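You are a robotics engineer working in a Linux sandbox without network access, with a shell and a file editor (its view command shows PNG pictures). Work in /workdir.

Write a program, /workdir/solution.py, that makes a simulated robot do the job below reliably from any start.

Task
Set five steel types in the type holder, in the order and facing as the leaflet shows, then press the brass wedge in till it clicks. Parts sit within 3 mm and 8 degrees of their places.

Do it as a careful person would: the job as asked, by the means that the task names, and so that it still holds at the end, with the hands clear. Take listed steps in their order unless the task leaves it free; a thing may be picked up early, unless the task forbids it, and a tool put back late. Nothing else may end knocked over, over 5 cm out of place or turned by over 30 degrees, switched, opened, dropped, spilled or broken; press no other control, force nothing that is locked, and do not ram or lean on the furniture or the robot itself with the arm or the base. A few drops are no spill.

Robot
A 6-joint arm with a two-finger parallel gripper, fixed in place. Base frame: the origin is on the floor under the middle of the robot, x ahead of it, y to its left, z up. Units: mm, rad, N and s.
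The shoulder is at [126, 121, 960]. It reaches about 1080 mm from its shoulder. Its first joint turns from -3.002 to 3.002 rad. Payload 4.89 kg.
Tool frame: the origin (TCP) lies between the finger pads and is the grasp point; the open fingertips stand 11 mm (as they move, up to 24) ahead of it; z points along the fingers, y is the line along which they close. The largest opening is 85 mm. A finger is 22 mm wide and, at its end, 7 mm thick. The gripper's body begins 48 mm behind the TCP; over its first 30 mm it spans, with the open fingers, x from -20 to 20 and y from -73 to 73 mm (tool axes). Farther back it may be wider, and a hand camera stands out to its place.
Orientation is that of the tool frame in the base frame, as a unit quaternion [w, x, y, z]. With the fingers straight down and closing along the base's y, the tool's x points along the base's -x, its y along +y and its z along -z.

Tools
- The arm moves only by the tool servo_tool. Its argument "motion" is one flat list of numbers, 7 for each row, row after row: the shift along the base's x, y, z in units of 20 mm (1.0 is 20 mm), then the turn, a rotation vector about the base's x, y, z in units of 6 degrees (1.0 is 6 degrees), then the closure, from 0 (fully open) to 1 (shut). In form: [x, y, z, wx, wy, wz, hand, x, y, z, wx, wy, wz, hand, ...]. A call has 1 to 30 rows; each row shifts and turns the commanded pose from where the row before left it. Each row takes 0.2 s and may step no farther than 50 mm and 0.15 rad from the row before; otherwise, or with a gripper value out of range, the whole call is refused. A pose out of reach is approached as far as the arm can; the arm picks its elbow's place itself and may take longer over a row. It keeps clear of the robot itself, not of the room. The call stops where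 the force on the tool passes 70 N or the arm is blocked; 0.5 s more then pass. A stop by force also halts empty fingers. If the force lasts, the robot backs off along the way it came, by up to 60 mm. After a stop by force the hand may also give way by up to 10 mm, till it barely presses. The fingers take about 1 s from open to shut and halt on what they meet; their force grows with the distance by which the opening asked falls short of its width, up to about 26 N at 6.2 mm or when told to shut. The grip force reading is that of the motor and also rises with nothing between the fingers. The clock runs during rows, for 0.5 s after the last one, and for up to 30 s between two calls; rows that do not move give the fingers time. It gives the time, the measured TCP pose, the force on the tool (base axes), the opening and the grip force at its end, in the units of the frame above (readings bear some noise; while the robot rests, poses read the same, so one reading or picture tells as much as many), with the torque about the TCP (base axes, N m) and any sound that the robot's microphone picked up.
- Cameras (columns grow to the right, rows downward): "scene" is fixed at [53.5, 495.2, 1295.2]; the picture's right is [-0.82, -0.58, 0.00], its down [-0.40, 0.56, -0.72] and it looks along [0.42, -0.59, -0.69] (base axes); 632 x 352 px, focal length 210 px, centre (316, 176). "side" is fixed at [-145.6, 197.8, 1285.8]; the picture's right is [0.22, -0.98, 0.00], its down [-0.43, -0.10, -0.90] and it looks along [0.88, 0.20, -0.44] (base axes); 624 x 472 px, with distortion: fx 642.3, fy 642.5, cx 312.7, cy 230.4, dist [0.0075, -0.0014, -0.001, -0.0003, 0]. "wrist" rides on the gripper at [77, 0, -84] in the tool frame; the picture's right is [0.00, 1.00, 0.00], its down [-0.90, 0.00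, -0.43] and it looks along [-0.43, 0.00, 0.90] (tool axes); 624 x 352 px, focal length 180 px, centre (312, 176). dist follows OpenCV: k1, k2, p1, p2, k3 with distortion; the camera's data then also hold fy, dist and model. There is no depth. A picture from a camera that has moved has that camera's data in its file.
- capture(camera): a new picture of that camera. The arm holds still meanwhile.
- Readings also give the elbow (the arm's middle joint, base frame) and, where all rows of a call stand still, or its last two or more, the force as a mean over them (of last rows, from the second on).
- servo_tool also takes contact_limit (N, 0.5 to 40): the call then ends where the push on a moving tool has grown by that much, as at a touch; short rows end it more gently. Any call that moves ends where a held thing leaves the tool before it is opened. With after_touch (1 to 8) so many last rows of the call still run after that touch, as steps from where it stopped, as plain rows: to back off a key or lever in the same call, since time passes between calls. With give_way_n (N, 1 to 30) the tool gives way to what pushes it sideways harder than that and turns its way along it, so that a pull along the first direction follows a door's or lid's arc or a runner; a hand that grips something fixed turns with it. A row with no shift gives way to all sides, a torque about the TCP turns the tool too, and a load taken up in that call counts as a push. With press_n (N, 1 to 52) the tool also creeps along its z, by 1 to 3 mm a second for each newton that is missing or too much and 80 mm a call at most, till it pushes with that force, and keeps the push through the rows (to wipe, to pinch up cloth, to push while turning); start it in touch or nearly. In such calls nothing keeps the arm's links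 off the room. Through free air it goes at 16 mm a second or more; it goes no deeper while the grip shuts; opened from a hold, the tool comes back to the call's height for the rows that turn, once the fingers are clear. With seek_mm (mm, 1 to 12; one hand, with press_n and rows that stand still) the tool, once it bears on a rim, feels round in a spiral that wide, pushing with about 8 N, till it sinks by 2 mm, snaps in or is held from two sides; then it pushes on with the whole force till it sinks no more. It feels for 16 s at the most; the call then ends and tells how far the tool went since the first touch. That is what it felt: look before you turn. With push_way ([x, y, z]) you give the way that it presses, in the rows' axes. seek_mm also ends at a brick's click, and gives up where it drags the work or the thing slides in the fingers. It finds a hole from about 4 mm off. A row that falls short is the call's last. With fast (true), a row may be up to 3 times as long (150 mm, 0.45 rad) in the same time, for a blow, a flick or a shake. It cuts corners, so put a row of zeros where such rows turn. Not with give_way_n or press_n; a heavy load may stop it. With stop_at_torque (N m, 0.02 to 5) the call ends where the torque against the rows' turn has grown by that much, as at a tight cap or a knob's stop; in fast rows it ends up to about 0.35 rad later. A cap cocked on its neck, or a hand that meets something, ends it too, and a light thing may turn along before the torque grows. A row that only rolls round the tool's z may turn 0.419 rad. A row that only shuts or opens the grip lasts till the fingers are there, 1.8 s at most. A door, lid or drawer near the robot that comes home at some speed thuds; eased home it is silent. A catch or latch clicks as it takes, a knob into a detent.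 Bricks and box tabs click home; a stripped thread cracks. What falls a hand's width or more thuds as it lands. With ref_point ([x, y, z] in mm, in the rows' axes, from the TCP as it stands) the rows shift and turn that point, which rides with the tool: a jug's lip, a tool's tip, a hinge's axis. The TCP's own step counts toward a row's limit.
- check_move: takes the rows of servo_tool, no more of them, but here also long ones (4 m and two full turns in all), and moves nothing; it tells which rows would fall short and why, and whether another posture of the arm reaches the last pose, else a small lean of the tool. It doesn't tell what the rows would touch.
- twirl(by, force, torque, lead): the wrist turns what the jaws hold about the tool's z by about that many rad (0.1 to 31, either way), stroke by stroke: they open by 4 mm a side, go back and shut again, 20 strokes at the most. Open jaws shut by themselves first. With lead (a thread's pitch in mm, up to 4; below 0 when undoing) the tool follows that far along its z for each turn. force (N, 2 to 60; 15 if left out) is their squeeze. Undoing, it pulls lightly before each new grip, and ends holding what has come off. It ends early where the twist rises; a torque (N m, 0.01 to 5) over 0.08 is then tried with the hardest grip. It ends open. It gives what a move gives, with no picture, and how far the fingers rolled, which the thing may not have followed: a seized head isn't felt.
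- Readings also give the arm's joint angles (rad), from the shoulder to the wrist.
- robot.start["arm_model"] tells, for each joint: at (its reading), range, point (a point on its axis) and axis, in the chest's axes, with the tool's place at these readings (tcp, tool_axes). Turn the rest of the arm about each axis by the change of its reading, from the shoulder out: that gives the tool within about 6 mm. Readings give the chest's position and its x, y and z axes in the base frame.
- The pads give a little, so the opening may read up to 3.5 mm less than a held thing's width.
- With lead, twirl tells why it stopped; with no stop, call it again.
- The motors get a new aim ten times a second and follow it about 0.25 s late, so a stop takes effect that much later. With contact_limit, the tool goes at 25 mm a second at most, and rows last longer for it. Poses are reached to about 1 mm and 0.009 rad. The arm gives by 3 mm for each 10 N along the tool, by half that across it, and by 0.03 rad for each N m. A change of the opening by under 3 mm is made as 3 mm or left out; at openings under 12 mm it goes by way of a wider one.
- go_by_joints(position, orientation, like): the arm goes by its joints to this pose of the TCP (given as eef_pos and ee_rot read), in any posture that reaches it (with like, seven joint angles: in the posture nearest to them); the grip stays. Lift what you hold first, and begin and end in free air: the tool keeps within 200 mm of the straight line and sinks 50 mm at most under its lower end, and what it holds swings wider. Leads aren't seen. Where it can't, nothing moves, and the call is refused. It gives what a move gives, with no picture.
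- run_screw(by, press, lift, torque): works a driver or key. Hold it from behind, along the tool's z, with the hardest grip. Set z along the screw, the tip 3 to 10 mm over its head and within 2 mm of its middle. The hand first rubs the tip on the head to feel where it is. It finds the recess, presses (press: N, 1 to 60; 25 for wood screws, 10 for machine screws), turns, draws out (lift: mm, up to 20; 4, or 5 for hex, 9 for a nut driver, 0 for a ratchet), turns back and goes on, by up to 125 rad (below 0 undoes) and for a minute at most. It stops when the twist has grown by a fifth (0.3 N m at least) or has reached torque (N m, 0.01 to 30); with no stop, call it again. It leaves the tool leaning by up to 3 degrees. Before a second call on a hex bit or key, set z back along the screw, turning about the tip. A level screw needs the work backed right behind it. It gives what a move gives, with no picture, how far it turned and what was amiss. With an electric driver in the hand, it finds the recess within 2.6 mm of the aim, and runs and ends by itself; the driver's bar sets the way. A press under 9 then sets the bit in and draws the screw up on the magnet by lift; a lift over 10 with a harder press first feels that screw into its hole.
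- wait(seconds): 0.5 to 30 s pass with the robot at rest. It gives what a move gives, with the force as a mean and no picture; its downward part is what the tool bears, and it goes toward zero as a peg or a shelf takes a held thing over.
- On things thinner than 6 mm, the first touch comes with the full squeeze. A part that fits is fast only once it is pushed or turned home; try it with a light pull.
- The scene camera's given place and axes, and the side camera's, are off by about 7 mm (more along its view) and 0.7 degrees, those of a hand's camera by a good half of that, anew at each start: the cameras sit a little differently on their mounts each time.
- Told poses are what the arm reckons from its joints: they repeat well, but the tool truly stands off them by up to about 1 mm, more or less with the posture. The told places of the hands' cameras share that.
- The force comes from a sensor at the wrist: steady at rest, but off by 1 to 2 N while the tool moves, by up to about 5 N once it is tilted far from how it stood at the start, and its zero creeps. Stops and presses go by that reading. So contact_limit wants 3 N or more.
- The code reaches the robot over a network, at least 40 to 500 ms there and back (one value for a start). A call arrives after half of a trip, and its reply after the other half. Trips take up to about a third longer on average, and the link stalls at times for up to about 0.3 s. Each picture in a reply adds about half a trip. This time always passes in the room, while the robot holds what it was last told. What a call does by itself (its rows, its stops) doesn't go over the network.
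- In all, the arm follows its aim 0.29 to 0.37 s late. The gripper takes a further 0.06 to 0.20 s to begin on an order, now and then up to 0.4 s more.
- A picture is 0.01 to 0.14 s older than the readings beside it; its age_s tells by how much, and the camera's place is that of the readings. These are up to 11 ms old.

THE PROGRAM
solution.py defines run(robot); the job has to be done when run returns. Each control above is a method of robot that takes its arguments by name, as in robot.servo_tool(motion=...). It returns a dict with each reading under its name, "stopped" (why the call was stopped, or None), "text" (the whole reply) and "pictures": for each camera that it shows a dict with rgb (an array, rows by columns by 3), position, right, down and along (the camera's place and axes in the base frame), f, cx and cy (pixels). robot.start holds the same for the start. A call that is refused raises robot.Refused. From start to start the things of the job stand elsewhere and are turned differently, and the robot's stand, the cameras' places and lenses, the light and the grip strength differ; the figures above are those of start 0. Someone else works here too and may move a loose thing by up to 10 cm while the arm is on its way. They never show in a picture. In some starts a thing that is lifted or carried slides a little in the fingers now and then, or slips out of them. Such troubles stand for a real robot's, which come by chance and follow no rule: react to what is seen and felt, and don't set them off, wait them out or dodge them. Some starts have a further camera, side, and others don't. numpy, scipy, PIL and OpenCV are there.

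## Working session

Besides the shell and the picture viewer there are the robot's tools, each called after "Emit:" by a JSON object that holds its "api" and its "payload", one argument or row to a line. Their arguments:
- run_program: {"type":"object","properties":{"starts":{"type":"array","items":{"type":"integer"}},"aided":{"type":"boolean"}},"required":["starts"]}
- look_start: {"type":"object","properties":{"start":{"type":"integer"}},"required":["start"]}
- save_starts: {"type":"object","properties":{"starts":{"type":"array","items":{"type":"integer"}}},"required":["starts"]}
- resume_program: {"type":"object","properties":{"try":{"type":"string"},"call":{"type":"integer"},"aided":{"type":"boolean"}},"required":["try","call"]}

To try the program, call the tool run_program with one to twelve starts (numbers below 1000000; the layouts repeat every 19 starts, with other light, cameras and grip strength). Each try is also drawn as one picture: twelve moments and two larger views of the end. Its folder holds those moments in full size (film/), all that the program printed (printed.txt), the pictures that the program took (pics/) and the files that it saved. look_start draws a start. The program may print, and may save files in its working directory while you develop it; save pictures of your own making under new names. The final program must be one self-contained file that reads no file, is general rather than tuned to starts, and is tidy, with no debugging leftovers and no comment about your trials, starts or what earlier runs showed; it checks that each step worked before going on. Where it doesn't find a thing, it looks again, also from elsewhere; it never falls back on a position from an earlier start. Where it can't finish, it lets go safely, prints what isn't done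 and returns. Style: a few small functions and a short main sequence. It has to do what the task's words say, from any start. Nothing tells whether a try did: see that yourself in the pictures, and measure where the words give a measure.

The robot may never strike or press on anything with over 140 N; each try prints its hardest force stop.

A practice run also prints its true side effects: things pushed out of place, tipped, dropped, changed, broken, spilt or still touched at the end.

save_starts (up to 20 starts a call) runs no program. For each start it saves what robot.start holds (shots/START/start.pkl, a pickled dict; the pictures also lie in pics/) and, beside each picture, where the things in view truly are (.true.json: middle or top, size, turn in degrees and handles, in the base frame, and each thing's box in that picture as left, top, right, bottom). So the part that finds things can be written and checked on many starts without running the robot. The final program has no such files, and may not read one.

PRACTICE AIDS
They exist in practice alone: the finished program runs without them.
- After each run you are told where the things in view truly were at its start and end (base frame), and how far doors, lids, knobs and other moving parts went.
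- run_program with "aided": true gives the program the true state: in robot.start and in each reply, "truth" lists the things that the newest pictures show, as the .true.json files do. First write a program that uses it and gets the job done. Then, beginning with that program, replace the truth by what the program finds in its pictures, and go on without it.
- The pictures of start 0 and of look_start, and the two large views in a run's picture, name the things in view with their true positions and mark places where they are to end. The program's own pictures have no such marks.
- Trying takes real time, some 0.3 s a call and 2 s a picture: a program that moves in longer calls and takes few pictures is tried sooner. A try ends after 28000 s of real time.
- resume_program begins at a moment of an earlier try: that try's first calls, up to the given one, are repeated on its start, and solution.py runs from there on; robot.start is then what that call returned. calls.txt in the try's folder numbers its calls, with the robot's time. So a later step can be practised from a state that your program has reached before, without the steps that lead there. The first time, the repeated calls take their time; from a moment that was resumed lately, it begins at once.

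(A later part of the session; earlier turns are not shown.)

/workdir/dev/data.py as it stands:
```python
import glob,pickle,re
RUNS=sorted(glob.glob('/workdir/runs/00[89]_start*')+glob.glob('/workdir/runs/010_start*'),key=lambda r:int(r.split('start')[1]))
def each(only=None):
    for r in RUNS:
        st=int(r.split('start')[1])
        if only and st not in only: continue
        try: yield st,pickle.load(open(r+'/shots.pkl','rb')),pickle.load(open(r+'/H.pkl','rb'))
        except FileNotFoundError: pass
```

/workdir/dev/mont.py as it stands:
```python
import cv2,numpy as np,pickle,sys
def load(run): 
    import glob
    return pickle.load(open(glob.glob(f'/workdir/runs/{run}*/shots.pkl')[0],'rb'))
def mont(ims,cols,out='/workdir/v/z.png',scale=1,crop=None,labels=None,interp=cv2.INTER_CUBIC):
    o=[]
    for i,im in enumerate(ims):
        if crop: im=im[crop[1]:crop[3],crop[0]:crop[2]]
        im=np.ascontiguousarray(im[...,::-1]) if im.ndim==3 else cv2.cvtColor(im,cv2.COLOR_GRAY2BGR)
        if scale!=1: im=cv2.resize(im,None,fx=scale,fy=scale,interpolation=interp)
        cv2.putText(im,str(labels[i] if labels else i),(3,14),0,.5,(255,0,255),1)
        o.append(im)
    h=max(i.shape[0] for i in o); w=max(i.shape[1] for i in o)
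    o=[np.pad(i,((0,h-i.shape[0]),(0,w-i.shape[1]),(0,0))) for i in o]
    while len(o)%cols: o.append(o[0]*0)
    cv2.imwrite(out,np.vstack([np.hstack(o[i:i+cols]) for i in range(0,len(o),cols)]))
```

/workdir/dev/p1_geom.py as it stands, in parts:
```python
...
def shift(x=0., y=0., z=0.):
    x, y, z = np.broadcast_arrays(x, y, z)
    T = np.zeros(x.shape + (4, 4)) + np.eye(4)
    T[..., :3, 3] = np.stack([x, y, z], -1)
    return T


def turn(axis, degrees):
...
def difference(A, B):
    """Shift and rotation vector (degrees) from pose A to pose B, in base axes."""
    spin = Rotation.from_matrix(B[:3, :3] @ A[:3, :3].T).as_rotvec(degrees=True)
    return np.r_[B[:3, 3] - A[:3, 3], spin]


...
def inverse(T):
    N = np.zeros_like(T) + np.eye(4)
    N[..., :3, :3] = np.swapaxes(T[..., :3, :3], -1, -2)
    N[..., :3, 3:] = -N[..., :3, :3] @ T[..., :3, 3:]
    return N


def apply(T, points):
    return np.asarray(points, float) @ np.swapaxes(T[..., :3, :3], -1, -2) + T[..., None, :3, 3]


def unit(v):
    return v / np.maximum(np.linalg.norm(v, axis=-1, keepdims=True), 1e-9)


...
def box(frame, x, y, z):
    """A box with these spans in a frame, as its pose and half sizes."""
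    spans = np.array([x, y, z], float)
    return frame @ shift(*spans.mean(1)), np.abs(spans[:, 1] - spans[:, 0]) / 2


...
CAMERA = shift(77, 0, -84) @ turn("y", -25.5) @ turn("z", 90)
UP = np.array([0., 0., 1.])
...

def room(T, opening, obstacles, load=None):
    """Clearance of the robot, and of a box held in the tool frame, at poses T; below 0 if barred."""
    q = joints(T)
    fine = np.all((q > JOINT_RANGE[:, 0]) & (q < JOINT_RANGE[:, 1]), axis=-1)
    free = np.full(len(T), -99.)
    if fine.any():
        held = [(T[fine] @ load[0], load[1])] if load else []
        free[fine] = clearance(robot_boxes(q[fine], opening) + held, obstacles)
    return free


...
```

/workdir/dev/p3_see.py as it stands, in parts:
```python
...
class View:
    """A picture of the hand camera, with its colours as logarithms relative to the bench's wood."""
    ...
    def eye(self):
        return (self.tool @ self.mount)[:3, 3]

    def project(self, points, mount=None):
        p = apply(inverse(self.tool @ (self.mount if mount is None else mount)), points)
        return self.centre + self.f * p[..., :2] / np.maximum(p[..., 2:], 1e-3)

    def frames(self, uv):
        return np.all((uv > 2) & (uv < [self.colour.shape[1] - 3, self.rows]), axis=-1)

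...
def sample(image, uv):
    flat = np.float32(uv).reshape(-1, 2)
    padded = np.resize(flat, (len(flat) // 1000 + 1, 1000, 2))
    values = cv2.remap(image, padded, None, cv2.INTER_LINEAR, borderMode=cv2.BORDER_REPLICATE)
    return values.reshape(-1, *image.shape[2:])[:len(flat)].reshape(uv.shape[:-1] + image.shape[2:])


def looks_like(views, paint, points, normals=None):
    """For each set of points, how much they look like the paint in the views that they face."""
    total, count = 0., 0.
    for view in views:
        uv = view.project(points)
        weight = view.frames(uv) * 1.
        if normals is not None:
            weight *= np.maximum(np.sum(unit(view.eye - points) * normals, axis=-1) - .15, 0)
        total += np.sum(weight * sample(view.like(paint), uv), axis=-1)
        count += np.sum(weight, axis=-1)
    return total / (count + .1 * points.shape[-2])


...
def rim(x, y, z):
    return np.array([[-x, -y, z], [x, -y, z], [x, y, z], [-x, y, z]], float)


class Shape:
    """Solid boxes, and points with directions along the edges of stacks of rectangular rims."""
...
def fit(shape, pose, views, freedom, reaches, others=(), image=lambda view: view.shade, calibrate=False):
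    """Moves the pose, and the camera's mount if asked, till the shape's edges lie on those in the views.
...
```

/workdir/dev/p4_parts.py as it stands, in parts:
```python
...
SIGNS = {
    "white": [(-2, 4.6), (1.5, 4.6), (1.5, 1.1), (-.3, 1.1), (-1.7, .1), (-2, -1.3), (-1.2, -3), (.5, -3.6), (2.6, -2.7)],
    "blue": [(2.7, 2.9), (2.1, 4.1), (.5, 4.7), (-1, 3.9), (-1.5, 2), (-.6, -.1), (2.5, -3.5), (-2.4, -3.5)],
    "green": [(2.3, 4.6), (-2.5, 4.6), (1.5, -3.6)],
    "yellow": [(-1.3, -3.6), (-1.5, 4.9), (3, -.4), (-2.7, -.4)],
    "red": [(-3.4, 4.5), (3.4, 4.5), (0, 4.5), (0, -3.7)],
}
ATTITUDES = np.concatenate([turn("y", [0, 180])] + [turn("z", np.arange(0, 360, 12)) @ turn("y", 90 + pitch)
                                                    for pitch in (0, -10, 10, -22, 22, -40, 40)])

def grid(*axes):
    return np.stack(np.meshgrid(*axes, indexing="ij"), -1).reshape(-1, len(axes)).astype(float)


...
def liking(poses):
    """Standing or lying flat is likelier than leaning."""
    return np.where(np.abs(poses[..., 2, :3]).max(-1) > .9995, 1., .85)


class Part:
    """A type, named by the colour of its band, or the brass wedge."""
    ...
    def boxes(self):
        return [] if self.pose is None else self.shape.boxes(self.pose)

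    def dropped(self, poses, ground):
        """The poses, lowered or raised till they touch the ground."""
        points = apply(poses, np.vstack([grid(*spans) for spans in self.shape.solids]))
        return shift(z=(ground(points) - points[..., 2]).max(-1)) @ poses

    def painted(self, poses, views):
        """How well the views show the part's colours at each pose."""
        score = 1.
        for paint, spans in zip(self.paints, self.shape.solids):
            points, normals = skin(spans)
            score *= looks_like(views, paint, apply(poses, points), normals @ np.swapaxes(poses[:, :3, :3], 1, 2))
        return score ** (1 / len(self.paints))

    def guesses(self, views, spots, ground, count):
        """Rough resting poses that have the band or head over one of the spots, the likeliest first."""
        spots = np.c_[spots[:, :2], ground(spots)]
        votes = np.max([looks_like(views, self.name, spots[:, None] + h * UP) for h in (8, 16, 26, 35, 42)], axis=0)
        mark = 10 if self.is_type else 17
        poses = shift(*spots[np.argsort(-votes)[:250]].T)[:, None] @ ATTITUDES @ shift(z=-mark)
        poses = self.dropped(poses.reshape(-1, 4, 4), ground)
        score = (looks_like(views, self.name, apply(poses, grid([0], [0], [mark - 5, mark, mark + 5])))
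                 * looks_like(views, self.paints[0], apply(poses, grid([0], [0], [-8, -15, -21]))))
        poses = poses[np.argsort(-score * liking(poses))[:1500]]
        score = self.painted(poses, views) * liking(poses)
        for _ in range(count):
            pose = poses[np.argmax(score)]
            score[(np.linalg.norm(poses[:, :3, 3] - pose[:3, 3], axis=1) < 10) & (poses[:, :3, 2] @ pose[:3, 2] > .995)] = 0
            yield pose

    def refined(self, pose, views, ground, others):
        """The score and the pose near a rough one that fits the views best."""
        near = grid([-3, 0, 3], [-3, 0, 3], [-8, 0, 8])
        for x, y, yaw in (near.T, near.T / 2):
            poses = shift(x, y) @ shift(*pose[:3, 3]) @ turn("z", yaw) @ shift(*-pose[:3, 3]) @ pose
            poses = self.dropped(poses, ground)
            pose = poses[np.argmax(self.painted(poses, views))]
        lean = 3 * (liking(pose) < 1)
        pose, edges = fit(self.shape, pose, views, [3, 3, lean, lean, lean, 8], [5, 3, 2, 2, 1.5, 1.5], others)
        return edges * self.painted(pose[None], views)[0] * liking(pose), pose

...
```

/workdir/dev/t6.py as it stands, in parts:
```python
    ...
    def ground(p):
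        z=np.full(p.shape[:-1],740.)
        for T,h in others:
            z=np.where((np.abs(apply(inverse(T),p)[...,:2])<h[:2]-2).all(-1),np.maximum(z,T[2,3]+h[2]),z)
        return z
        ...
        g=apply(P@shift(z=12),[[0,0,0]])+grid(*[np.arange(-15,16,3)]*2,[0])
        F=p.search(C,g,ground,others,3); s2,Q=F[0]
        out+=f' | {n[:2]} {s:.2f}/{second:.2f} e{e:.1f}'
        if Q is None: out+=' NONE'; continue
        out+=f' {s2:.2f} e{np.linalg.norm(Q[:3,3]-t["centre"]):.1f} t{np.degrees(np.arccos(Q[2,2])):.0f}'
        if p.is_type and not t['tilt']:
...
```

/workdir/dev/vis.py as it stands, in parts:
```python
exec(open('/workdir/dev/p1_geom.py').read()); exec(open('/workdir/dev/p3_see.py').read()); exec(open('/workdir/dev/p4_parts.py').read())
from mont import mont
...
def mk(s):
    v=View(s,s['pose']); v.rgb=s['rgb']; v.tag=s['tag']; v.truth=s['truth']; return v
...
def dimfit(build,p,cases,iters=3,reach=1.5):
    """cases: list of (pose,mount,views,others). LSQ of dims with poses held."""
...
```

```bash
cd /workdir/dev; python - <<'EOF'
s=open('p4_parts.py').read()
a=s.index('ATTITUDES ='); b=s.index('def grid')
s=s[:a]+'''LYING = np.concatenate([turn("z", np.arange(0, 360, 12)) @ turn("y", 90 + pitch) for pitch in (0, -10, 10, -22, 22, -40, 40)])


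'''+s[b:]
a=s.index('    def guesses'); b=s.index('    def refined')
s=s[:a]+'''    def guesses(self, views, spots, ground, count):
        """Rough resting poses, standing and lying, that have the band or head over one of the spots."""
        mark = 10 if self.is_type else 17
        spots = np.c_[spots[:, :2], ground(spots)]
        for attitudes, heights, most in [(turn("z", [0, 45]), (26, 34, 42), 1000), (LYING, (7, 14, 21), 150)]:
            votes = np.max([looks_like(views, self.name, spots[:, None] + h * UP) for h in heights], axis=0)
            poses = shift(*spots[np.argsort(-votes)[:most]].T)[:, None] @ attitudes @ shift(z=-mark)
            poses = self.dropped(poses.reshape(-1, 4, 4), ground)
            score = (looks_like(views, self.name, apply(poses, grid([0], [0], [mark - 5, mark, mark + 5])))
                     * looks_like(views, self.paints[0], apply(poses, grid([0], [0], [-8, -15, -21]))))
            poses = poses[np.argsort(-score * liking(poses))[:2000]]
            score = self.painted(poses, views) * liking(poses)
            for _ in range(count):
                pose = poses[np.argmax(score)]
                alike = (np.linalg.norm(poses[:, :3, 3] - pose[:3, 3], axis=1) < 10) & (poses[:, :3, 2] @ pose[:3, 2] > .995)
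                score[alike] = 0
                yield pose

'''+s[b:]
s=s.replace('count=5','count=3')
open('p4_parts.py','w').write(s)
s=open('p3_see.py').read()
s=s.replace("return total / (count + .1 * points.shape[-2])","return total / (count + (.5 if normals is None else .1) * points.shape[-2])")
open('p3_see.py','w').write(s)
EOF
sed -i 's/np.arccos(Q\[2,2\])/np.arccos(np.clip(Q[2,2],-1,1))/; s/others,3); s2/others,2); s2/' t6.py; python t6.py
```

```text
     0 | wh 0.27/0.07 e0.3 0.20 e0.2 t0 | bl 0.17/0.11 e0.2 0.16 e0.1 t0 | gr 0.18/0.05 e1.0 0.17 e0.3 t0 | ye 0.28/0.06 e0.4 0.18 e0.3 t0 | re 0.31/0.06 e0.5 0.20 e0.6 t0 | br 0.34/0.14 e0.4 0.31 e0.3 t90 8
     1 | wh 0.40/0.10 e0.5 0.35 e0.4 t0 | bl 0.31/0.10 e0.7 0.28 e0.3 t0 | gr 0.38/0.06 e0.4 0.29 e0.3 t0 | ye 0.26/0.06 e0.5 0.22 e0.5 t0 | re 0.27/0.00 e0.7 0.25 e0.5 t0 | br 0.42/0.18 e0.7 0.34 e0.6 t90 8
     3 | wh 0.43/0.11 e0.8 0.31 e1.2 t0 | bl 0.40/0.04 e1.1 0.34 e1.5 t0 | gr 0.43/0.07 e1.5 0.31 e1.4 t0 | ye 0.31/0.06 e0.4 0.25 e0.3 t0 | re 0.41/0.13 e0.3 0.28 e0.7 t0 | br 0.26/0.23 e1.3 0.15 e2.2 t90 8
     4 | wh 0.08/0.05 e11.9 0.30 e1.5 t90 | bl 0.27/0.09 e0.8 0.22 e0.4 t0 | gr 0.22/0.05 e0.4 0.23 e0.3 t0 | ye 0.22/0.07 e0.2 0.22 e0.1 t0 | re 0.31/0.06 e0.7 0.22 e0.5 t0 | br 0.31/0.13 e0.9 0.30 e0.8 t90 8
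     5 | wh 0.27/0.07 e0.6 0.19 e0.5 t0 y1 0.96/0.78 | bl 0.18/0.09 e0.4 0.19 e0.3 t0 y1 0.94/0.76 | green NONE | ye 0.26/0.04 e0.6 0.17 e0.5 t0 y-2 0.98/0.69 | red NONE | br 0.30/0.11 e0.4 0.26 e0.8 t90 7
     7 | wh 0.34/0.08 e0.4 0.39 e0.7 t90 | bl 0.32/0.09 e0.5 0.24 e0.4 t0 | gr 0.29/0.06 e0.6 0.24 e0.5 t0 | ye 0.30/0.05 e0.7 0.20 e0.5 t0 | red NONE | br 0.11/0.00 e2.9 0.09 e0.9 t90 7
     8 | wh 0.35/0.08 e1.7 0.24 e1.0 t0 y0 0.98/0.78 | bl 0.28/0.09 e1.1 0.24 e1.3 t0 | gr 0.21/0.04 e0.5 0.22 e0.5 t0 | ye 0.24/0.04 e1.4 0.22 e1.2 t0 | re 0.34/0.05 e0.3 0.24 e0.7 t0 | br 0.40/0.16 e0.3 0.33 e0.6 t90 9
     9 | wh 0.29/0.08 e1.3 0.33 e1.0 t0 | bl 0.28/0.11 e0.7 0.24 e0.6 t0 | gr 0.39/0.05 e0.8 0.30 e1.0 t0 | ye 0.09/0.05 e1.9 0.23 e0.9 t0 | re 0.22/0.06 e1.1 0.17 e0.8 t0 | br 0.30/0.00 e1.6 0.28 e1.5 t90 7
    10 | wh 0.28/0.07 e0.1 0.29 e0.2 t0 | bl 0.30/0.10 e0.2 0.20 e0.1 t0 | gr 0.30/0.06 e0.3 0.23 e0.4 t0 | ye 0.23/0.04 e0.4 0.22 e0.2 t0 | re 0.36/0.09 e0.4 0.26 e0.4 t0 | br 0.35/0.12 e0.8 0.33 e0.6 t90 9
    13 | wh 0.41/0.10 e0.3 0.34 e0.3 t0 | bl 0.32/0.07 e0.6 0.40 e0.3 t0 | gr 0.38/0.05 e0.8 0.33 e0.6 t0 | ye 0.28/0.05 e0.3 0.25 e0.3 t0 | re 0.38/0.06 e0.5 0.27 e0.5 t0 | br 0.31/0.08 e0.7 0.35 e0.6 t90 8
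    14 | wh 0.09/0.06 e179.0 NONE | bl 0.16/0.08 e0.7 0.14 e0.2 t0 y1 0.95/0.76 | green NONE | ye 0.16/0.02 e1.3 0.14 e0.5 t0 | re 0.21/0.03 e1.7 0.15 e1.3 t90 | br 0.25/0.11 e0.7 0.30 e0.7 t90 8
    15 | wh 0.15/0.05 e0.3 0.27 e0.3 t0 | bl 0.27/0.04 e0.2 0.21 e0.2 t0 | gr 0.25/0.03 e0.4 0.22 e0.3 t0 | ye 0.31/0.05 e0.7 0.20 e1.0 t0 | re 0.26/0.06 e0.6 0.23 e0.3 t0 | br 0.33/0.15 e0.7 0.30 e0.7 t90 8
  2001 | wh 0.24/0.09 e1.0 0.17 e1.4 t0 y-2 0.95/0.72 | bl 0.16/0.04 e1.3 0.17 e1.6 t0 | gr 0.21/0.06 e0.8 0.21 e1.6 t0 | ye 0.15/0.11 e2.6 0.18 e1.4 t0 | re 0.28/0.05 e1.8 0.18 e1.8 t0 | br 0.29/0.14 e0.4 0.25 e0.9 t90 8
777777 | wh 0.22/0.12 e0.8 0.19 e0.8 t0 | bl 0.15/0.05 e0.8 0.15 e0.9 t0 | green NONE | ye 0.21/0.05 e0.7 0.15 e0.4 t0 y-3 0.97/0.70 | re 0.20/0.05 e0.1 0.17 e0.4 t0 | brass NONE 6
```

```bash
cd /workdir/dev; cat > t8.py <<'EOF'
from vis import *
cal=pickle.load(open('cal.pkl','rb')); D={st:[mk(s) for s in S[1:]] for st,S,H in each()}
def rect(frames,xs,ys,res,mincos=.35,maxd=450):
    X,Y=np.meshgrid(np.arange(*xs,res),np.arange(ys[1],ys[0],-res)); acc=[]
    for st,F in frames.items():
        View.mount=cal[st][1]; P=apply(F,np.stack([X,Y,0*X],-1).reshape(-1,3))
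        for v in D[st]:
            e=v.eye-P.mean(0)
            if unit(e)@F[:3,2]<mincos or np.linalg.norm(e)>maxd: continue
            uv=v.project(P); c=sample(v.rgb,uv).astype(np.float32); c[~v.frames(uv)]=np.nan; acc.append(c.astype(np.float16))
    im=np.uint8(np.clip(np.nan_to_num(np.nanmedian(np.array(acc[:60]),0)).astype(float)*1.4,0,255)).reshape(*X.shape,3)
    st=10 if res<.5 else 50
    for x in range(-300,301,st):
        for y in range(-300,301,st): cv2.circle(im,(int((x-xs[0])/res),int((ys[1]-y)/res)),2 if x and y else 3,(255,0,0),-1)
    return im
import warnings; warnings.simplefilter('ignore')
a=rect({st:cal[st][0]@shift(0,-19,0)@turn('x',90) for st in D},(-60,60),(0,50),.2,.5,260)
LF={}
for st,V in D.items():
    H=cal[st][0]; lf=[t for v in V for t in v.truth if t['name']=='leaflet']; lf=min(lf,key=lambda t:np.linalg.norm(t['centre']-H[:3,3])); LF[st]=shift(*lf['centre'][:2],740)@turn('z',lf['yaw'])@shift(0,-96.5)
pickle.dump(LF,open('LF.pkl','wb'))
b=rect({st:LF[st]@turn('x',63) for st in D},(-240,240),(-30,170),.8,.2)
c=rect({st:LF[st] for st in D},(-240,240),(-60,60),.8)
mont([a,b,c],3)
def build(p):
    a,b,h,hx,hy,hs,w,wh,ws=p
    ho=[[rim(hs,hs,h)+[x*hx,y*hy,0]] for x in(-1,1) for y in(-1,1)]
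    return Shape([((-a,a),(-b,b),(0,h))],[rim(a,b,0),rim(a,b,h)],*ho,step=2.4713),Shape([((-w,w),(-w,w),(0,wh))],[rim(w,w,0),rim(w,w,wh)],[rim(ws,ws,wh)],step=2.4713)
p=[42,44,22,22,24,8,26,24,8]
for k,places in [(0,[(-155,20),(155,20)]),(1,[(50,105)])]:
    cases=[];E=[]
    for st,V in D.items():
        H,View.mount=cal[st]
        for pl in places:
            T=H@shift(*pl); P,q=fit(build(p)[k],T,V[:7],[5,5,0,0,0,5],[6,5,4,3,2,1.5]); cases.append((P,View.mount,V[:7],[])); E.append(np.r_[difference(T,P)[[0,1,5]],q])
    p=dimfit(lambda p:build(p)[k],p,cases); print(p,np.mean(E,0),np.abs(E).max(0),np.min(E,0))
print(np.array(E)[1])
EOF
python t8.py
```

```text
[41.9  44.06 21.14 21.89 24.06  7.83 26.   24.    8.  ] [0.05 0.   0.03 0.48] [0.64 0.6  0.39 0.61] [-0.62 -0.39 -0.18  0.35]
[41.9  44.06 21.14 21.89 24.06  7.83 26.01 23.02  7.82] [-0.49 -0.59  0.1   0.41] [4.62 6.63 3.76 0.59] [-4.62 -6.63 -3.76  0.26]
[-4.62 -6.63 -3.76  0.57]
```

View /workdir/v/z.png

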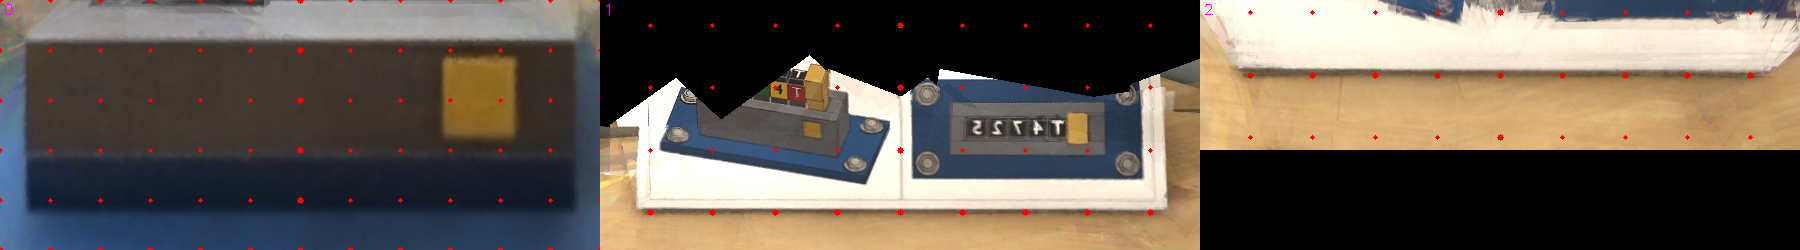

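```bash
cd /workdir/dev; cat > p5_bench.py <<'EOF'


# ---------------------------------------------------------------- the bench, in the holder's frame
# Origin: on the bench under the holder's middle; x along the slot to the wedge's end; y to the leaflet.

HOLDER = Shape([((-81, 81), (-35.4, 35.4), (0, 8)), ((-55, 55), (-19, 19), (8, 20)),
                ((-55, 55), (-19, -8), (8, 42)), ((-55, 55), (8, 19), (8, 42)),
                ((-55, -44), (-19, 19), (8, 42)), ((44, 55), (-19, 19), (8, 42))]
               + [((x - 7, x + 7), (y - 7, y + 7), (8, 15)) for x in (-71, 71) for y in (-25.5, 25.5)],
               [rim(81.4, 35.7, 0), rim(81.3, 35.6, 7.7)], [rim(55, 19, 8), rim(55, 19, 42.2)], [rim(44.5, 8.6, 42.2)])
PLATE = Shape(HOLDER.solids[:6], [rim(81.3, 35.6, 7.7)])
TYPE_BLOCK = Shape([((-42, 42), (-44, 44), (0, 21.3))], [rim(42, 44, 0), rim(42, 44, 21.3)],
                   *[[rim(7.8, 7.8, 21.3) + [x, y, 0]] for x in (-22, 22) for y in (-24, 24)])
WEDGE_BLOCK = Shape([((-26, 26), (-26, 26), (0, 23.2))], [rim(26, 26, 0), rim(26, 26, 23.2)], [rim(7.8, 7.8, 23.2)])
BLOCKS = [(TYPE_BLOCK, shift(-155, 20)), (TYPE_BLOCK, shift(155, 20)), (WEDGE_BLOCK, shift(50, 105))]
SEATS = dict(zip([*SIGNS, "brass"], shift([-36, -22, -8, 6, 20, 35], 0, [44, 44, 44, 44, 44, 46])))
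BAY = 275
SHEET = turn("x", -27)


def best_pose(views, poses, patches):
    """The score and the pose at which all patches (paint, points, wanted or not) look most as they should."""
    score = np.ones(len(poses))
    for paint, points, wanted in patches:
        like = looks_like(views, paint, apply(poses, points))
        score *= like if wanted else 1 - like
        keep = np.argsort(-score)[:max(len(poses) // 4, 1000)]
        poses, score = poses[keep], score[keep]
    return score[0] ** (1 / len(patches)), poses[0]


def spot_holder(views, ends):
    """The score and rough pose of a blue plate with a grey block on it, given places where an end of it may be."""
    poses = (shift(*ends.T)[:, None] @ turn("z", np.arange(0, 360, 8)) @ shift(-70, 0, -8)).reshape(-1, 4, 4)
    end, top = grid([64, 76], [-9, 9], [8]), grid([-40, 0, 40], [-13, 13], [42])
    side = grid([-60, -20, 20, 60], [47], [0])
    return best_pose(views, poses, [
        ("plate", end * [-1, 1, 1], True), ("plate", end, True),
        ("wood", np.r_[side, side * -1], True), ("wood", grid([-90, 90], [-25, 0, 25], [0]), True),
        ("plate", grid([-45, -15, 15, 45], [-29, 29], [8]), True), ("plate", top, False), ("wood", top, False)])


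def blue_places(view, heights):
    """Where the blue pixels of a view would lie at each of the heights."""
    rows, columns = np.nonzero(cv2.blur(view.like("plate"), (3, 3))[:view.rows:3, ::3] > .6)
    rays = np.c_[(3 * np.c_[columns, rows] - view.centre) / view.f, np.ones(len(rows))] @ (view.tool @ view.mount)[:3, :3].T
    rays = rays[rays[:, 2] < -.3]
    places = np.vstack([view.eye + rays * (z - view.eye[2]) / rays[:, 2:] for z in heights])
    return places[np.hypot(*places[:, :2].T) < 1150]


def spot_leaflet(views, holder):
    """The score and the pose of the foot of a leaflet that leans behind the holder."""
    x, y, yaw = grid(np.arange(-90, 151, 12), np.arange(120, 281, 4), np.arange(-26, 27, 2)).T
    along = np.linspace(-195, 195, 9)
    return best_pose(views, holder @ shift(x, y) @ turn("z", yaw), [
        ("white", apply(SHEET, grid(along, [0], [5, 17])), True), ("wood", grid(along, [-8], [0]), True),
        ("plate", apply(SHEET, grid([20, 55, 100, 145, 180], [0], [34, 95])), True)])


class Bench:
    """All that is known of the things on the bench."""

    def __init__(self, holder):
        self.holder = holder
        self.blocks = [holder @ place for _, place in BLOCKS]
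        self.leaflets = [holder @ turn("z", side) @ shift(x, 150) for side in (0, 180) for x in (-400, 0, 400)]
        self.parts = [Part(name) for name in SEATS]

    def fixture(self):
        return HOLDER.boxes(self.holder) + [b for (shape, _), pose in zip(BLOCKS, self.blocks) for b in shape.boxes(pose)]

    def things(self, *without):
        """Boxes of the holder, the blocks, the spare types, the parts, the leaflets and the next bays."""
        spares = [box(pose, (15 * side, 29 * side), (y - 7, y + 7), (6, 54))
                  for pose, side in zip(self.blocks, (-1, 1)) for y in (-24, 24)]
        leaflets = [box(pose @ SHEET, (-220, 220), (0, 120), (-60, 305)) for pose in self.leaflets]
        bays = [box(self.holder, (side * BAY, side * 1000), (-250, 400), (0, 55)) for side in (-1, 1)]
        parts = [b for part in self.parts if part not in without for b in part.boxes()]
        return self.fixture() + spares + parts + leaflets + bays

    def slab(self, height):
        return box(self.holder, (-1500, 1500), (-260, 600), (-100, height))

    def shunned(self, *without):
        """What the arm keeps off on its way, with the whole layer in which loose things may stand."""
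        return self.things(*without) + [self.slab(56)]

    def room(self, T, opening, *without):
        free = room(T, opening, self.things(*without), enough=6.)
        free[room(T, opening, [self.slab(0)], enough=2.) < 2] = -99
        return free

    def ground(self, points):
        """The height of the bench or fixture under the points."""
        z = np.full(points.shape[:-1], self.holder[2, 3])
        for frame, half in self.fixture():
            x, y, _ = np.moveaxis(np.abs((points - frame[:3, 3]) @ frame[:3, :3]), -1, 0)
            z[(x < half[0] - 2) & (y < half[1] - 2) & (z < frame[2, 3] + half[2])] = frame[2, 3] + half[2]
        return z

    def spots(self, step):
        """Places all over the bay, before the leaflets."""
        spots = apply(self.holder, grid(np.arange(-BAY, BAY, step), np.arange(-220, 260, step), [0]))
        for pose in self.leaflets:
            x, y, _ = apply(inverse(pose), spots).T
            spots = spots[(np.abs(x) > 215) | (y < -3)]
        return spots

    def orient(self, views):
        """Turns the holder's frame so that the leaflet stands behind it."""
        (score, leaflet), holder = max(((spot_leaflet(views, pose), pose) for pose in self.holder @ turn("z", [0, 180])),
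                                       key=lambda found: found[0][0])
        if score > .3:
            self.holder, self.blocks = holder, [holder @ place for _, place in BLOCKS]
            self.leaflets = [leaflet] + [holder @ shift(x, 175) for x in (-475, -900, 520)]
        return score

    def calibrate(self, views):
        """Fits the holder's pose and the camera's mount to the views."""
        def blue(view):
            return np.clip(view.colour[..., 1:2] - view.colour[..., :1], 0, 1.2).repeat(2, 2)
        freedom = [10, 10, 10, 0, 0, 5]
        pose, _ = fit(PLATE, self.holder, views, freedom, [10, 8, 6, 4, 3], image=blue, calibrate=True)
        self.holder, met = fit(HOLDER, pose, views, freedom, [3, 3, 2, 2, 1.5, 1.5, 1.5], calibrate=True)
        return met

    def fit_blocks(self, views):
        for i, (shape, place) in enumerate(BLOCKS):
            starts = self.holder @ place @ shift([0, 10, -10, 0, 0], [0, 0, 0, 10, -10])
            fits = [fit(shape, pose, views, [5, 5, 0, 0, 0, 5], [6, 5, 4, 3, 2, 1.5]) for pose in starts]
            self.blocks[i] = max(fits, key=lambda found: found[1])[0]
EOF
python - <<'EOF'
s=open('/workdir/dev/p1_geom.py').read()
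s=s.replace('def room(T, opening, obstacles, load=None):','def room(T, opening, obstacles, load=None, enough=10.):').replace('+ held, obstacles)','+ held, obstacles, enough)')
open('/workdir/dev/p1_geom.py','w').write(s)
EOF
sed -i "s#exec(open('/workdir/dev/p4_parts.py').read())#exec(open('/workdir/dev/p4_parts.py').read()); exec(open('/workdir/dev/p5_bench.py').read())#" vis.py
cat > t9.py <<'EOF'
from vis import *
import sys
LF=pickle.load(open('LF.pkl','rb'))
def err(H,P):
    d=difference(H,P); 
    if abs(d[5])>90: d=difference(H,P@turn('z',180))
    return d[[0,1,2,5]].round()
for st,S,H in each([int(a) for a in sys.argv[1:]]):
    View.mount=CAMERA; V=[mk(s) for s in S[:8]]; t=time.time()
    E=blue_places(V[0],np.arange(650,860,20)); s,P=spot_holder(V[:1],E)
    far=E[np.linalg.norm(apply(inverse(H),E)[:,:2],axis=1)>260]; s0=spot_holder(V[:1],far)[0]
    t1=time.time()-t
    E=apply(P,grid([-70,70],[0],[8]))[:,None]+grid(*[np.arange(-48,49,8)]*3); s2,Q=spot_holder([V[0],V[3]],E.reshape(-1,3))
    b=Bench(Q); W=[V[0],V[5]]; ls=[spot_leaflet(W,p)[0] for p in Q@turn('z',[0,180])]; b.orient(W); e0=difference(LF[st],b.leaflets[0])[[0,1,5]].round()
    m=b.calibrate(V[1:]); b.orient(V); b.fit_blocks(V[1:])
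    print(st,len(E),round(s,2),round(s0,2),err(H,P),round(s2,2),err(H,Q),np.array(ls),e0,round(m,2),difference(H,b.holder)[[0,1,2,5]].round(1),difference(np.eye(4),inverse(LF[st])@b.leaflets[0])[[0,1,5]].round(),round(t1,1),round(time.time()-t,1))
EOF
python t9.py
```

```text
0 2 0.52 0.35 [ 44.  27. -98. -12.] 0.52 [  68.   51. -146.  -12.] [0.2  0.35] [ 50. 116. -19.] 0.13 [  54.8   39.3 -153.6   -0.2] [-82. 105.  23.] 0.3 2.1
1 2 0.52 0.34 [ 10.   1. -38. -12.] 0.57 [ 1. -6.  2.  0.] [0.48 0.16] [-6. -6.  2.] 0.63 [ 0.3 -0.2  0.2  0.1] [-115.    4.   -2.] 0.2 1.9
3 2 0.5 0.33 [ 14.   8. -38. -16.] 0.58 [ 0.  1. 10.  4.] [0.16 0.53] [ 22. -16.   2.] 0.63 [ 0.3 -0.8  1.2 -0.1] [14. -1. -0.] 0.2 2.0
4 2 0.49 0.37 [ 51.  26. -78. -12.] 0.49 [  72.   41. -126.  -20.] [0.17 0.33] [ 94. 103. -23.] 0.1 [  67.1   33.7 -145.6   -6. ] [103.  95. -23.] 0.2 2.2
5 2 0.51 0.34 [ 33.  16. -58. -16.] 0.57 [  3.   7. -10.  -4.] [0.17 0.51] [-89.   6.  -3.] 0.44 [-0.1 -0.1  1.7  0.1] [-105.    3.    1.] 0.2 1.9
7 2 0.52 0.34 [-5. -5.  2. -4.] 0.61 [ 3. -5.  2. -4.] [0.2  0.47] [-106.   -5.   -1.] 0.51 [-0.1 -0.5  0.8  0.1] [-88.  -3.  -1.] 0.2 1.9
8 2 0.56 0.48 [-12. -11.  22.   1.] 0.62 [-4. -3.  6.  1.] [0.14 0.54] [-77.  69.   2.] 0.54 [ 0.6  1.1  3.  -0.1] [-88.   0.  -1.] 0.3 2.1
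9 2 0.53 0.34 [ 17.   7. -38. -12.] 0.65 [-1.  1. 10.  0.] [0.49 0.19] [-41. -18.  -1.] 0.57 [0.2 0.5 1.4 0. ] [-90.   2.  -1.] 0.2 1.9
10 2 0.5 0.34 [ 19. -38. -78. -18.] 0.5 [  5.  -3. -30.  -6.] [0.53 0.15] [45. 88.  1.] 0.58 [ 0.   0.2  1.  -0.1] [-105.    2.    1.] 0.2 2.0
13 2 0.52 0.51 [ 55.  42. -78. -12.] 0.51 [ 23.  18. -30. -12.] [0.16 0.51] [-6. 27.  1.] 0.22 [19.1  8.7 13.2 -3.4] [-23.  47.  -6.] 0.3 2.1
14 2 0.53 0.33 [ 37.  30. -98. -12.] 0.49 [  61.   46. -146.  -12.] [0.18 0.48] [-27. 132.  -1.] 0.11 [  56.1   37.5 -163.2   -1.2] [ 41. 142.  -2.] 0.2 2.2
15 2 0.52 0.33 [ 34.  13. -58. -12.] 0.55 [  3.   0. -10.   4.] [0.16 0.51] [-86.  23.   2.] 0.56 [-0.4 -0.3 -0.3  0.2] [-17.   1.   0.] 0.2 1.8
2001 2 0.47 0.47 [-477.   28.  -98.  -52.] 0.48 [-477.   36. -114.  -52.] [0.   0.21] [-320. -599.  137.] 0.08 [-461.5   36.5  -95.9  128.2] [-222. -642.  137.] 0.3 1.6
777777 2 0.45 0.45 [-492.   30.  -98.   24.] 0.49 [-492.   38. -106.   24.] [0.43 0.07] [-437.  103.    7.] 0.08 [-462.2   43.9  -92.1   15.6] [-498.   26.    7.] 0.2 1.5
```

```bash
cd /workdir/dev; cat > t10.py <<'EOF'
from vis import *
ims=[]
for st,S,H in each([0,13,14,2001,777777,4]):
    View.mount=CAMERA; v=mk(S[0])
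    c=v.project(apply(H,[[0,0,0]]))[0]; print(c)
    ims+=[v.rgb[:230].copy(),np.uint8(255*np.dstack([v.like('white'),v.like('wood')*.5,v.like('plate')]))[:230]]
mont(ims,3)
EOF
python t10.py
```

```text
[321.58 163.79]
[292.87 163.1 ]
[295.65 183.67]
[308.83 159.87]
[297.28 189.67]
[291.57 191.35]
```

View /workdir/v/z.png

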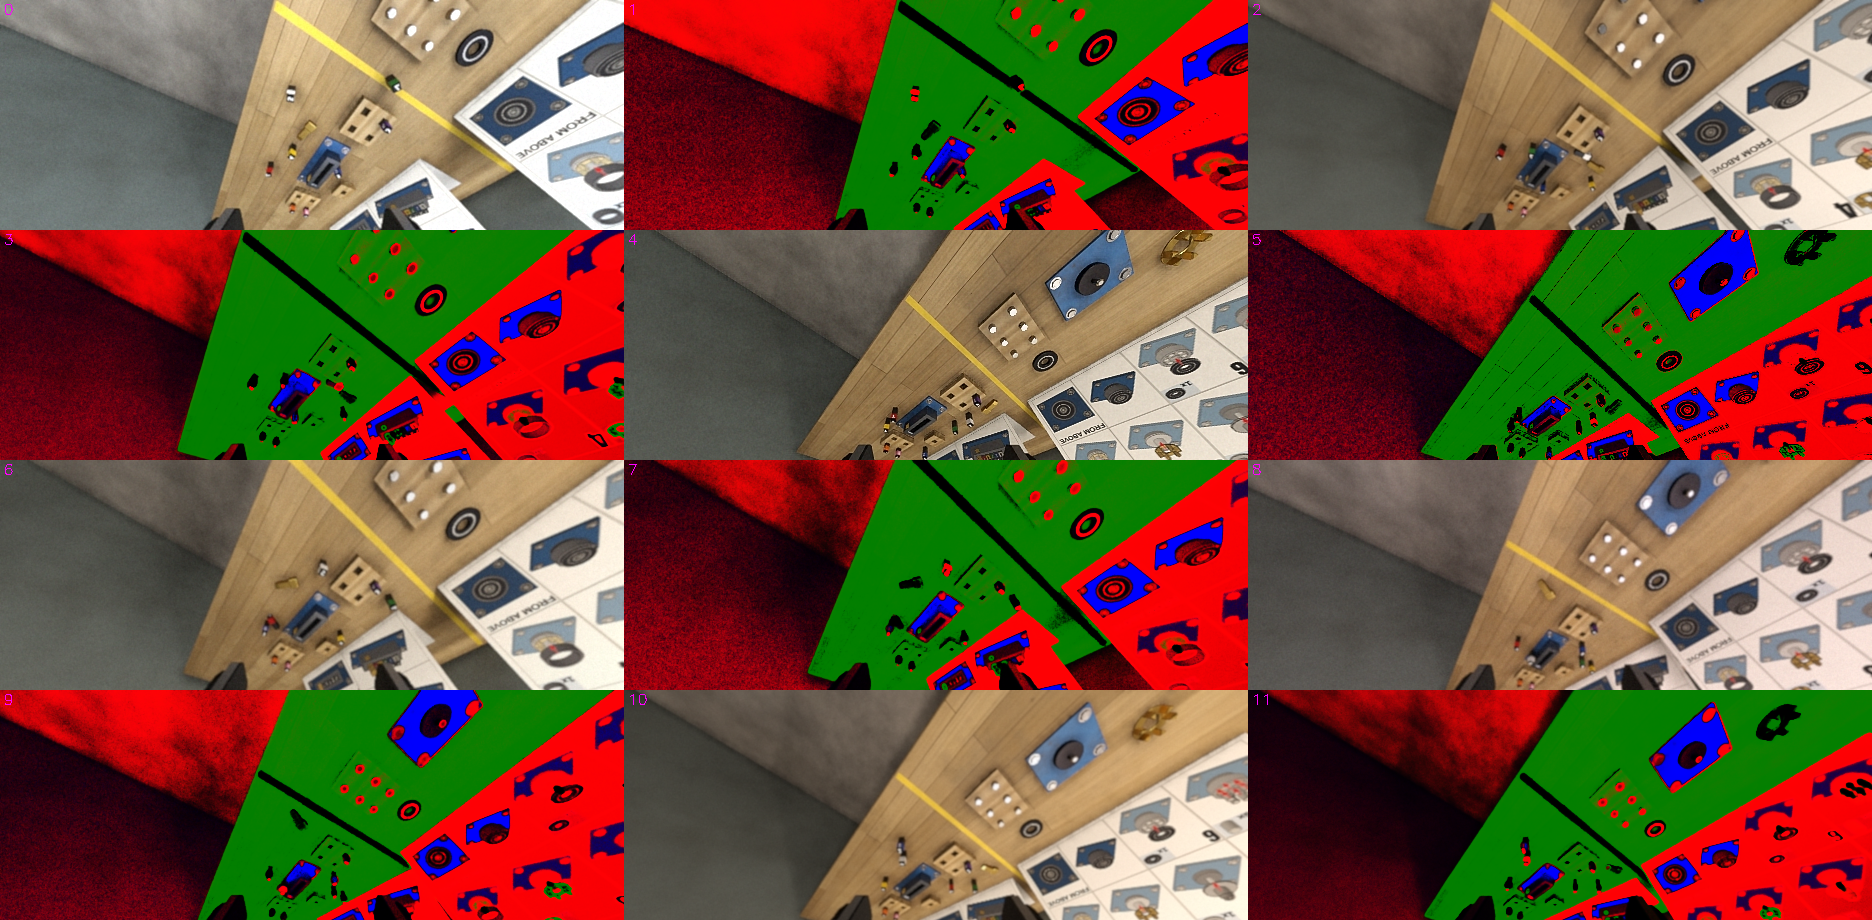

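```bash
cd /workdir/dev; python - <<'EOF'
s=open('p5_bench.py').read()
a=s.index('def best_pose'); b=s.index('class Bench')
s=s[:a]+'''def spot_plates(view, height):
    """Length over width, size against the holder's plate, and pose of each blue patch with wood all round."""
    mask = cv2.morphologyEx(np.uint8(view.like("plate")[:view.rows] > .5), cv2.MORPH_OPEN, np.ones((2, 2)), anchor=(0, 0))
    mask = cv2.morphologyEx(np.roll(mask, 1, (0, 1)), cv2.MORPH_CLOSE, np.ones((11, 11)))
    found = []
    for contour in cv2.findContours(mask, cv2.RETR_EXTERNAL, cv2.CHAIN_APPROX_NONE)[0]:
        uv = contour[:, 0].astype(float)
        rays = np.c_[(uv - view.centre) / view.f, np.ones(len(uv))] @ (view.tool @ view.mount)[:3, :3].T
        if len(uv) < 40 or rays[:, 2].max() > -.3 or sample(view.like("wood"), uv + 5 * unit(uv - uv.mean(0))).mean() < .3:
            continue
        outline = view.eye + rays * (height + 8 - view.eye[2]) / rays[:, 2:]
        middle, (a, b), angle = cv2.minAreaRect(np.float32(outline[:, :2]))
        if 90 < max(a, b) < 300:
            found.append((max(a, b) / min(a, b), max(a, b) / 162, shift(*middle, height) @ turn("z", angle + 90 * (b > a))))
    return sorted(found, key=lambda plate: abs(plate[0] - 2.2))


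def spot_leaflet(views, holder):
    """The score and the pose of the foot of a leaflet that leans behind the holder."""
    x, y, yaw = grid(np.arange(-90, 151, 10), np.arange(120, 281, 4), np.arange(-26, 27, 2)).T
    poses, score, along = holder @ shift(x, y) @ turn("z", yaw), 1., np.linspace(-200, 200, 9)
    for paint, points in [("white", apply(SHEET, grid(along, [0], [7, 19]))), ("wood", grid(along, [-7], [0])),
                          ("plate", apply(SHEET, np.r_[grid([55, 100, 145], [0], [36, 97]), grid([22, 180], [0], [67]),
                                                       [(-160, 0, 55), (-110, 0, 48), (-60, 0, 40), (-28, 0, 58)]])),
                          ("white", apply(SHEET, grid([-204, -2, 204], [0], [30, 60, 90])))]:
        score = score * looks_like(views, paint, apply(poses, points))
        keep = np.argsort(-score)[:len(poses) // 3]
        poses, score = poses[keep], score[keep]
    return score[0] ** .25, poses[0]


'''+s[b:]
open('p5_bench.py','w').write(s)
EOF
cat > t9.py <<'EOF'
from vis import *
import sys
LF=pickle.load(open('LF.pkl','rb')); cal=pickle.load(open('cal.pkl','rb'))
def err(H,P):
    d=difference(H,P); 
    if abs(d[5])>90: d=difference(H,P@turn('z',180))
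    return d[[0,1,2,5]].round()
for st,S,H in each([int(a) for a in sys.argv[1:]]):
    View.mount=CAMERA; V=[mk(s) for s in S[:8]]; t=time.time(); out=f'{st}'
    for v in V[0],V[3],V[4]:
        out+=' |'
        for a,k,P in spot_plates(v,740)[:2]: out+=f' {a:.2f} {k:.2f} {err(H,P)[[0,1,3]]}'
    View.mount=cal[st][1]; s,L=spot_leaflet(V,H)
    print(out,round(s,2),difference(np.eye(4),inverse(LF[st])@L)[[0,1,5]].round())
EOF
python t9.py
```

```text
0 | 2.25 0.96 [-15. -20. -22.] | 2.13 0.94 [ 5. -4.  0.] | 2.31 1.04 [ 3. -5. -0.] 1.21 0.69 [-473.  -19.    0.] 0.64 [-10.  -2.  -1.]
1 | | | 2.28 0.99 [-0. -3. -0.] 1.19 0.65 [-455.  -17.   -0.] 0.68 [-1.  0.  0.]
3 | 2.02 0.72 [-428.   -5.  -54.] 2.41 1.00 [ -6. -20. -16.] | 3.62 0.92 [ 7. 12. -1.] | 2.32 1.01 [-1. -3. -0.] 1.21 0.68 [-465.  -17.    0.] 0.72 [ 2. -4.  0.]
4 | 2.09 0.90 [-6. -1.  1.] | 2.10 0.91 [ 9.  2. -0.] | 2.32 1.01 [ 0.  3. -0.] 0.66 [ 3. -4. -1.]
5 | 2.11 0.88 [-12.   1.   1.] | 2.13 0.89 [10.  0. -0.] | 2.34 0.99 [-4. -1. -0.] 0.67 [-5. -2. -1.]
7 | 2.29 0.97 [-7. -3.  0.] | 2.07 0.88 [12. -2.  0.] | 2.30 0.98 [-3. -2.  0.] 0.64 [ 9. -3.  1.]
8 | 2.50 0.97 [-9. -6. -1.] 1.13 0.67 [-340.  306.   -1.] | 2.09 0.89 [  6. -11.   0.] | 2.28 0.97 [-5.  1. -0.] 1.25 0.67 [-333.  308.   -0.] 0.7 [ 2. -0. -1.]
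9 | 2.11 0.92 [-9.  1.  1.] | 2.36 1.00 [1. 1. 0.] | 2.29 1.00 [-2.  0. -0.] 1.25 0.69 [-464.  -13.    0.] 0.69 [-1.  1.  1.]
10 | 2.03 0.87 [-7. 14.  1.] | 1.56 0.67 [ -4. -31.   0.] | 2.20 1.01 [-6. -3.  0.] 1.26 0.70 [-18. 462.   0.] 0.64 [-3. -1. -1.]
13 | 2.06 0.89 [-9.  2.  1.] 1.06 0.65 [-465.  -15.   -0.] | | 2.33 1.01 [-1.  3. -0.] 1.23 0.69 [-469.  -12.   -0.] 0.75 [4. 0. 1.]
14 | 2.21 0.90 [-14.  -7.  -0.] | 2.10 0.89 [11. -5. -1.] | 2.30 0.98 [-2. -6. -0.] 0.72 [2. 1. 1.]
15 | 2.47 1.03 [-1. -6. -0.] | | 2.32 1.00 [ 1. -1. -0.] 1.24 0.67 [-458.  -15.   -0.] 0.79 [1. 0. 0.]
2001 | 1.14 0.56 [-42. -15. -57.] 1.11 0.64 [-467.  -23.   -0.] | | 2.31 0.99 [-2. -4.  1.] 1.25 0.69 [-462.  -18.   -0.] 0.65 [-1.  0. -1.]
777777 | 1.49 0.63 [-43. -21. -49.] 1.12 0.63 [-469.  -20.   -1.] | | 2.29 1.01 [-1. -5. -0.] 1.25 0.68 [-466.  -18.   -0.] 0.69 [-4. -2.  1.]
```

```bash
cd /workdir/dev; cat > t10.py <<'EOF'
from vis import *
ims=[]
for st,S,H in each([1,3,10,13,15,2001,777777,14]):
    View.mount=CAMERA; v=mk(S[3])
    c=np.int32(v.project(apply(H,[[0,0,0]]))[0]); sl=np.s_[c[1]-45:c[1]+45,c[0]-85:c[0]+85]
    ims+=[v.rgb[sl].copy(),np.uint8(255*np.dstack([v.like('white'),v.like('wood')*.5,v.like('plate')]))[sl],np.uint8(255*(v.colour[...,1]-v.colour[...,0]>.72))[sl]]
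mont(ims,6,scale=1.8)
EOF
python t10.py
```

```text
Traceback (most recent call last):
  File "/workdir/dev/t10.py", line 7, in <module>
    mont(ims,6,scale=1.8)
    ~~~~^^^^^^^^^^^^^^^^^
  File "/workdir/dev/mont.py", line 10, in mont
    if scale!=1: im=cv2.resize(im,None,fx=scale,fy=scale,interpolation=interp)
                    ~~~~~~~~~~^^^^^^^^^^^^^^^^^^^^^^^^^^^^^^^^^^^^^^^^^^^^^^^^
cv2.error: OpenCV(4.12.0) /io/opencv/modules/imgproc/src/resize.cpp:4208: error: (-215:Assertion failed) !ssize.empty() in function 'resize'
```

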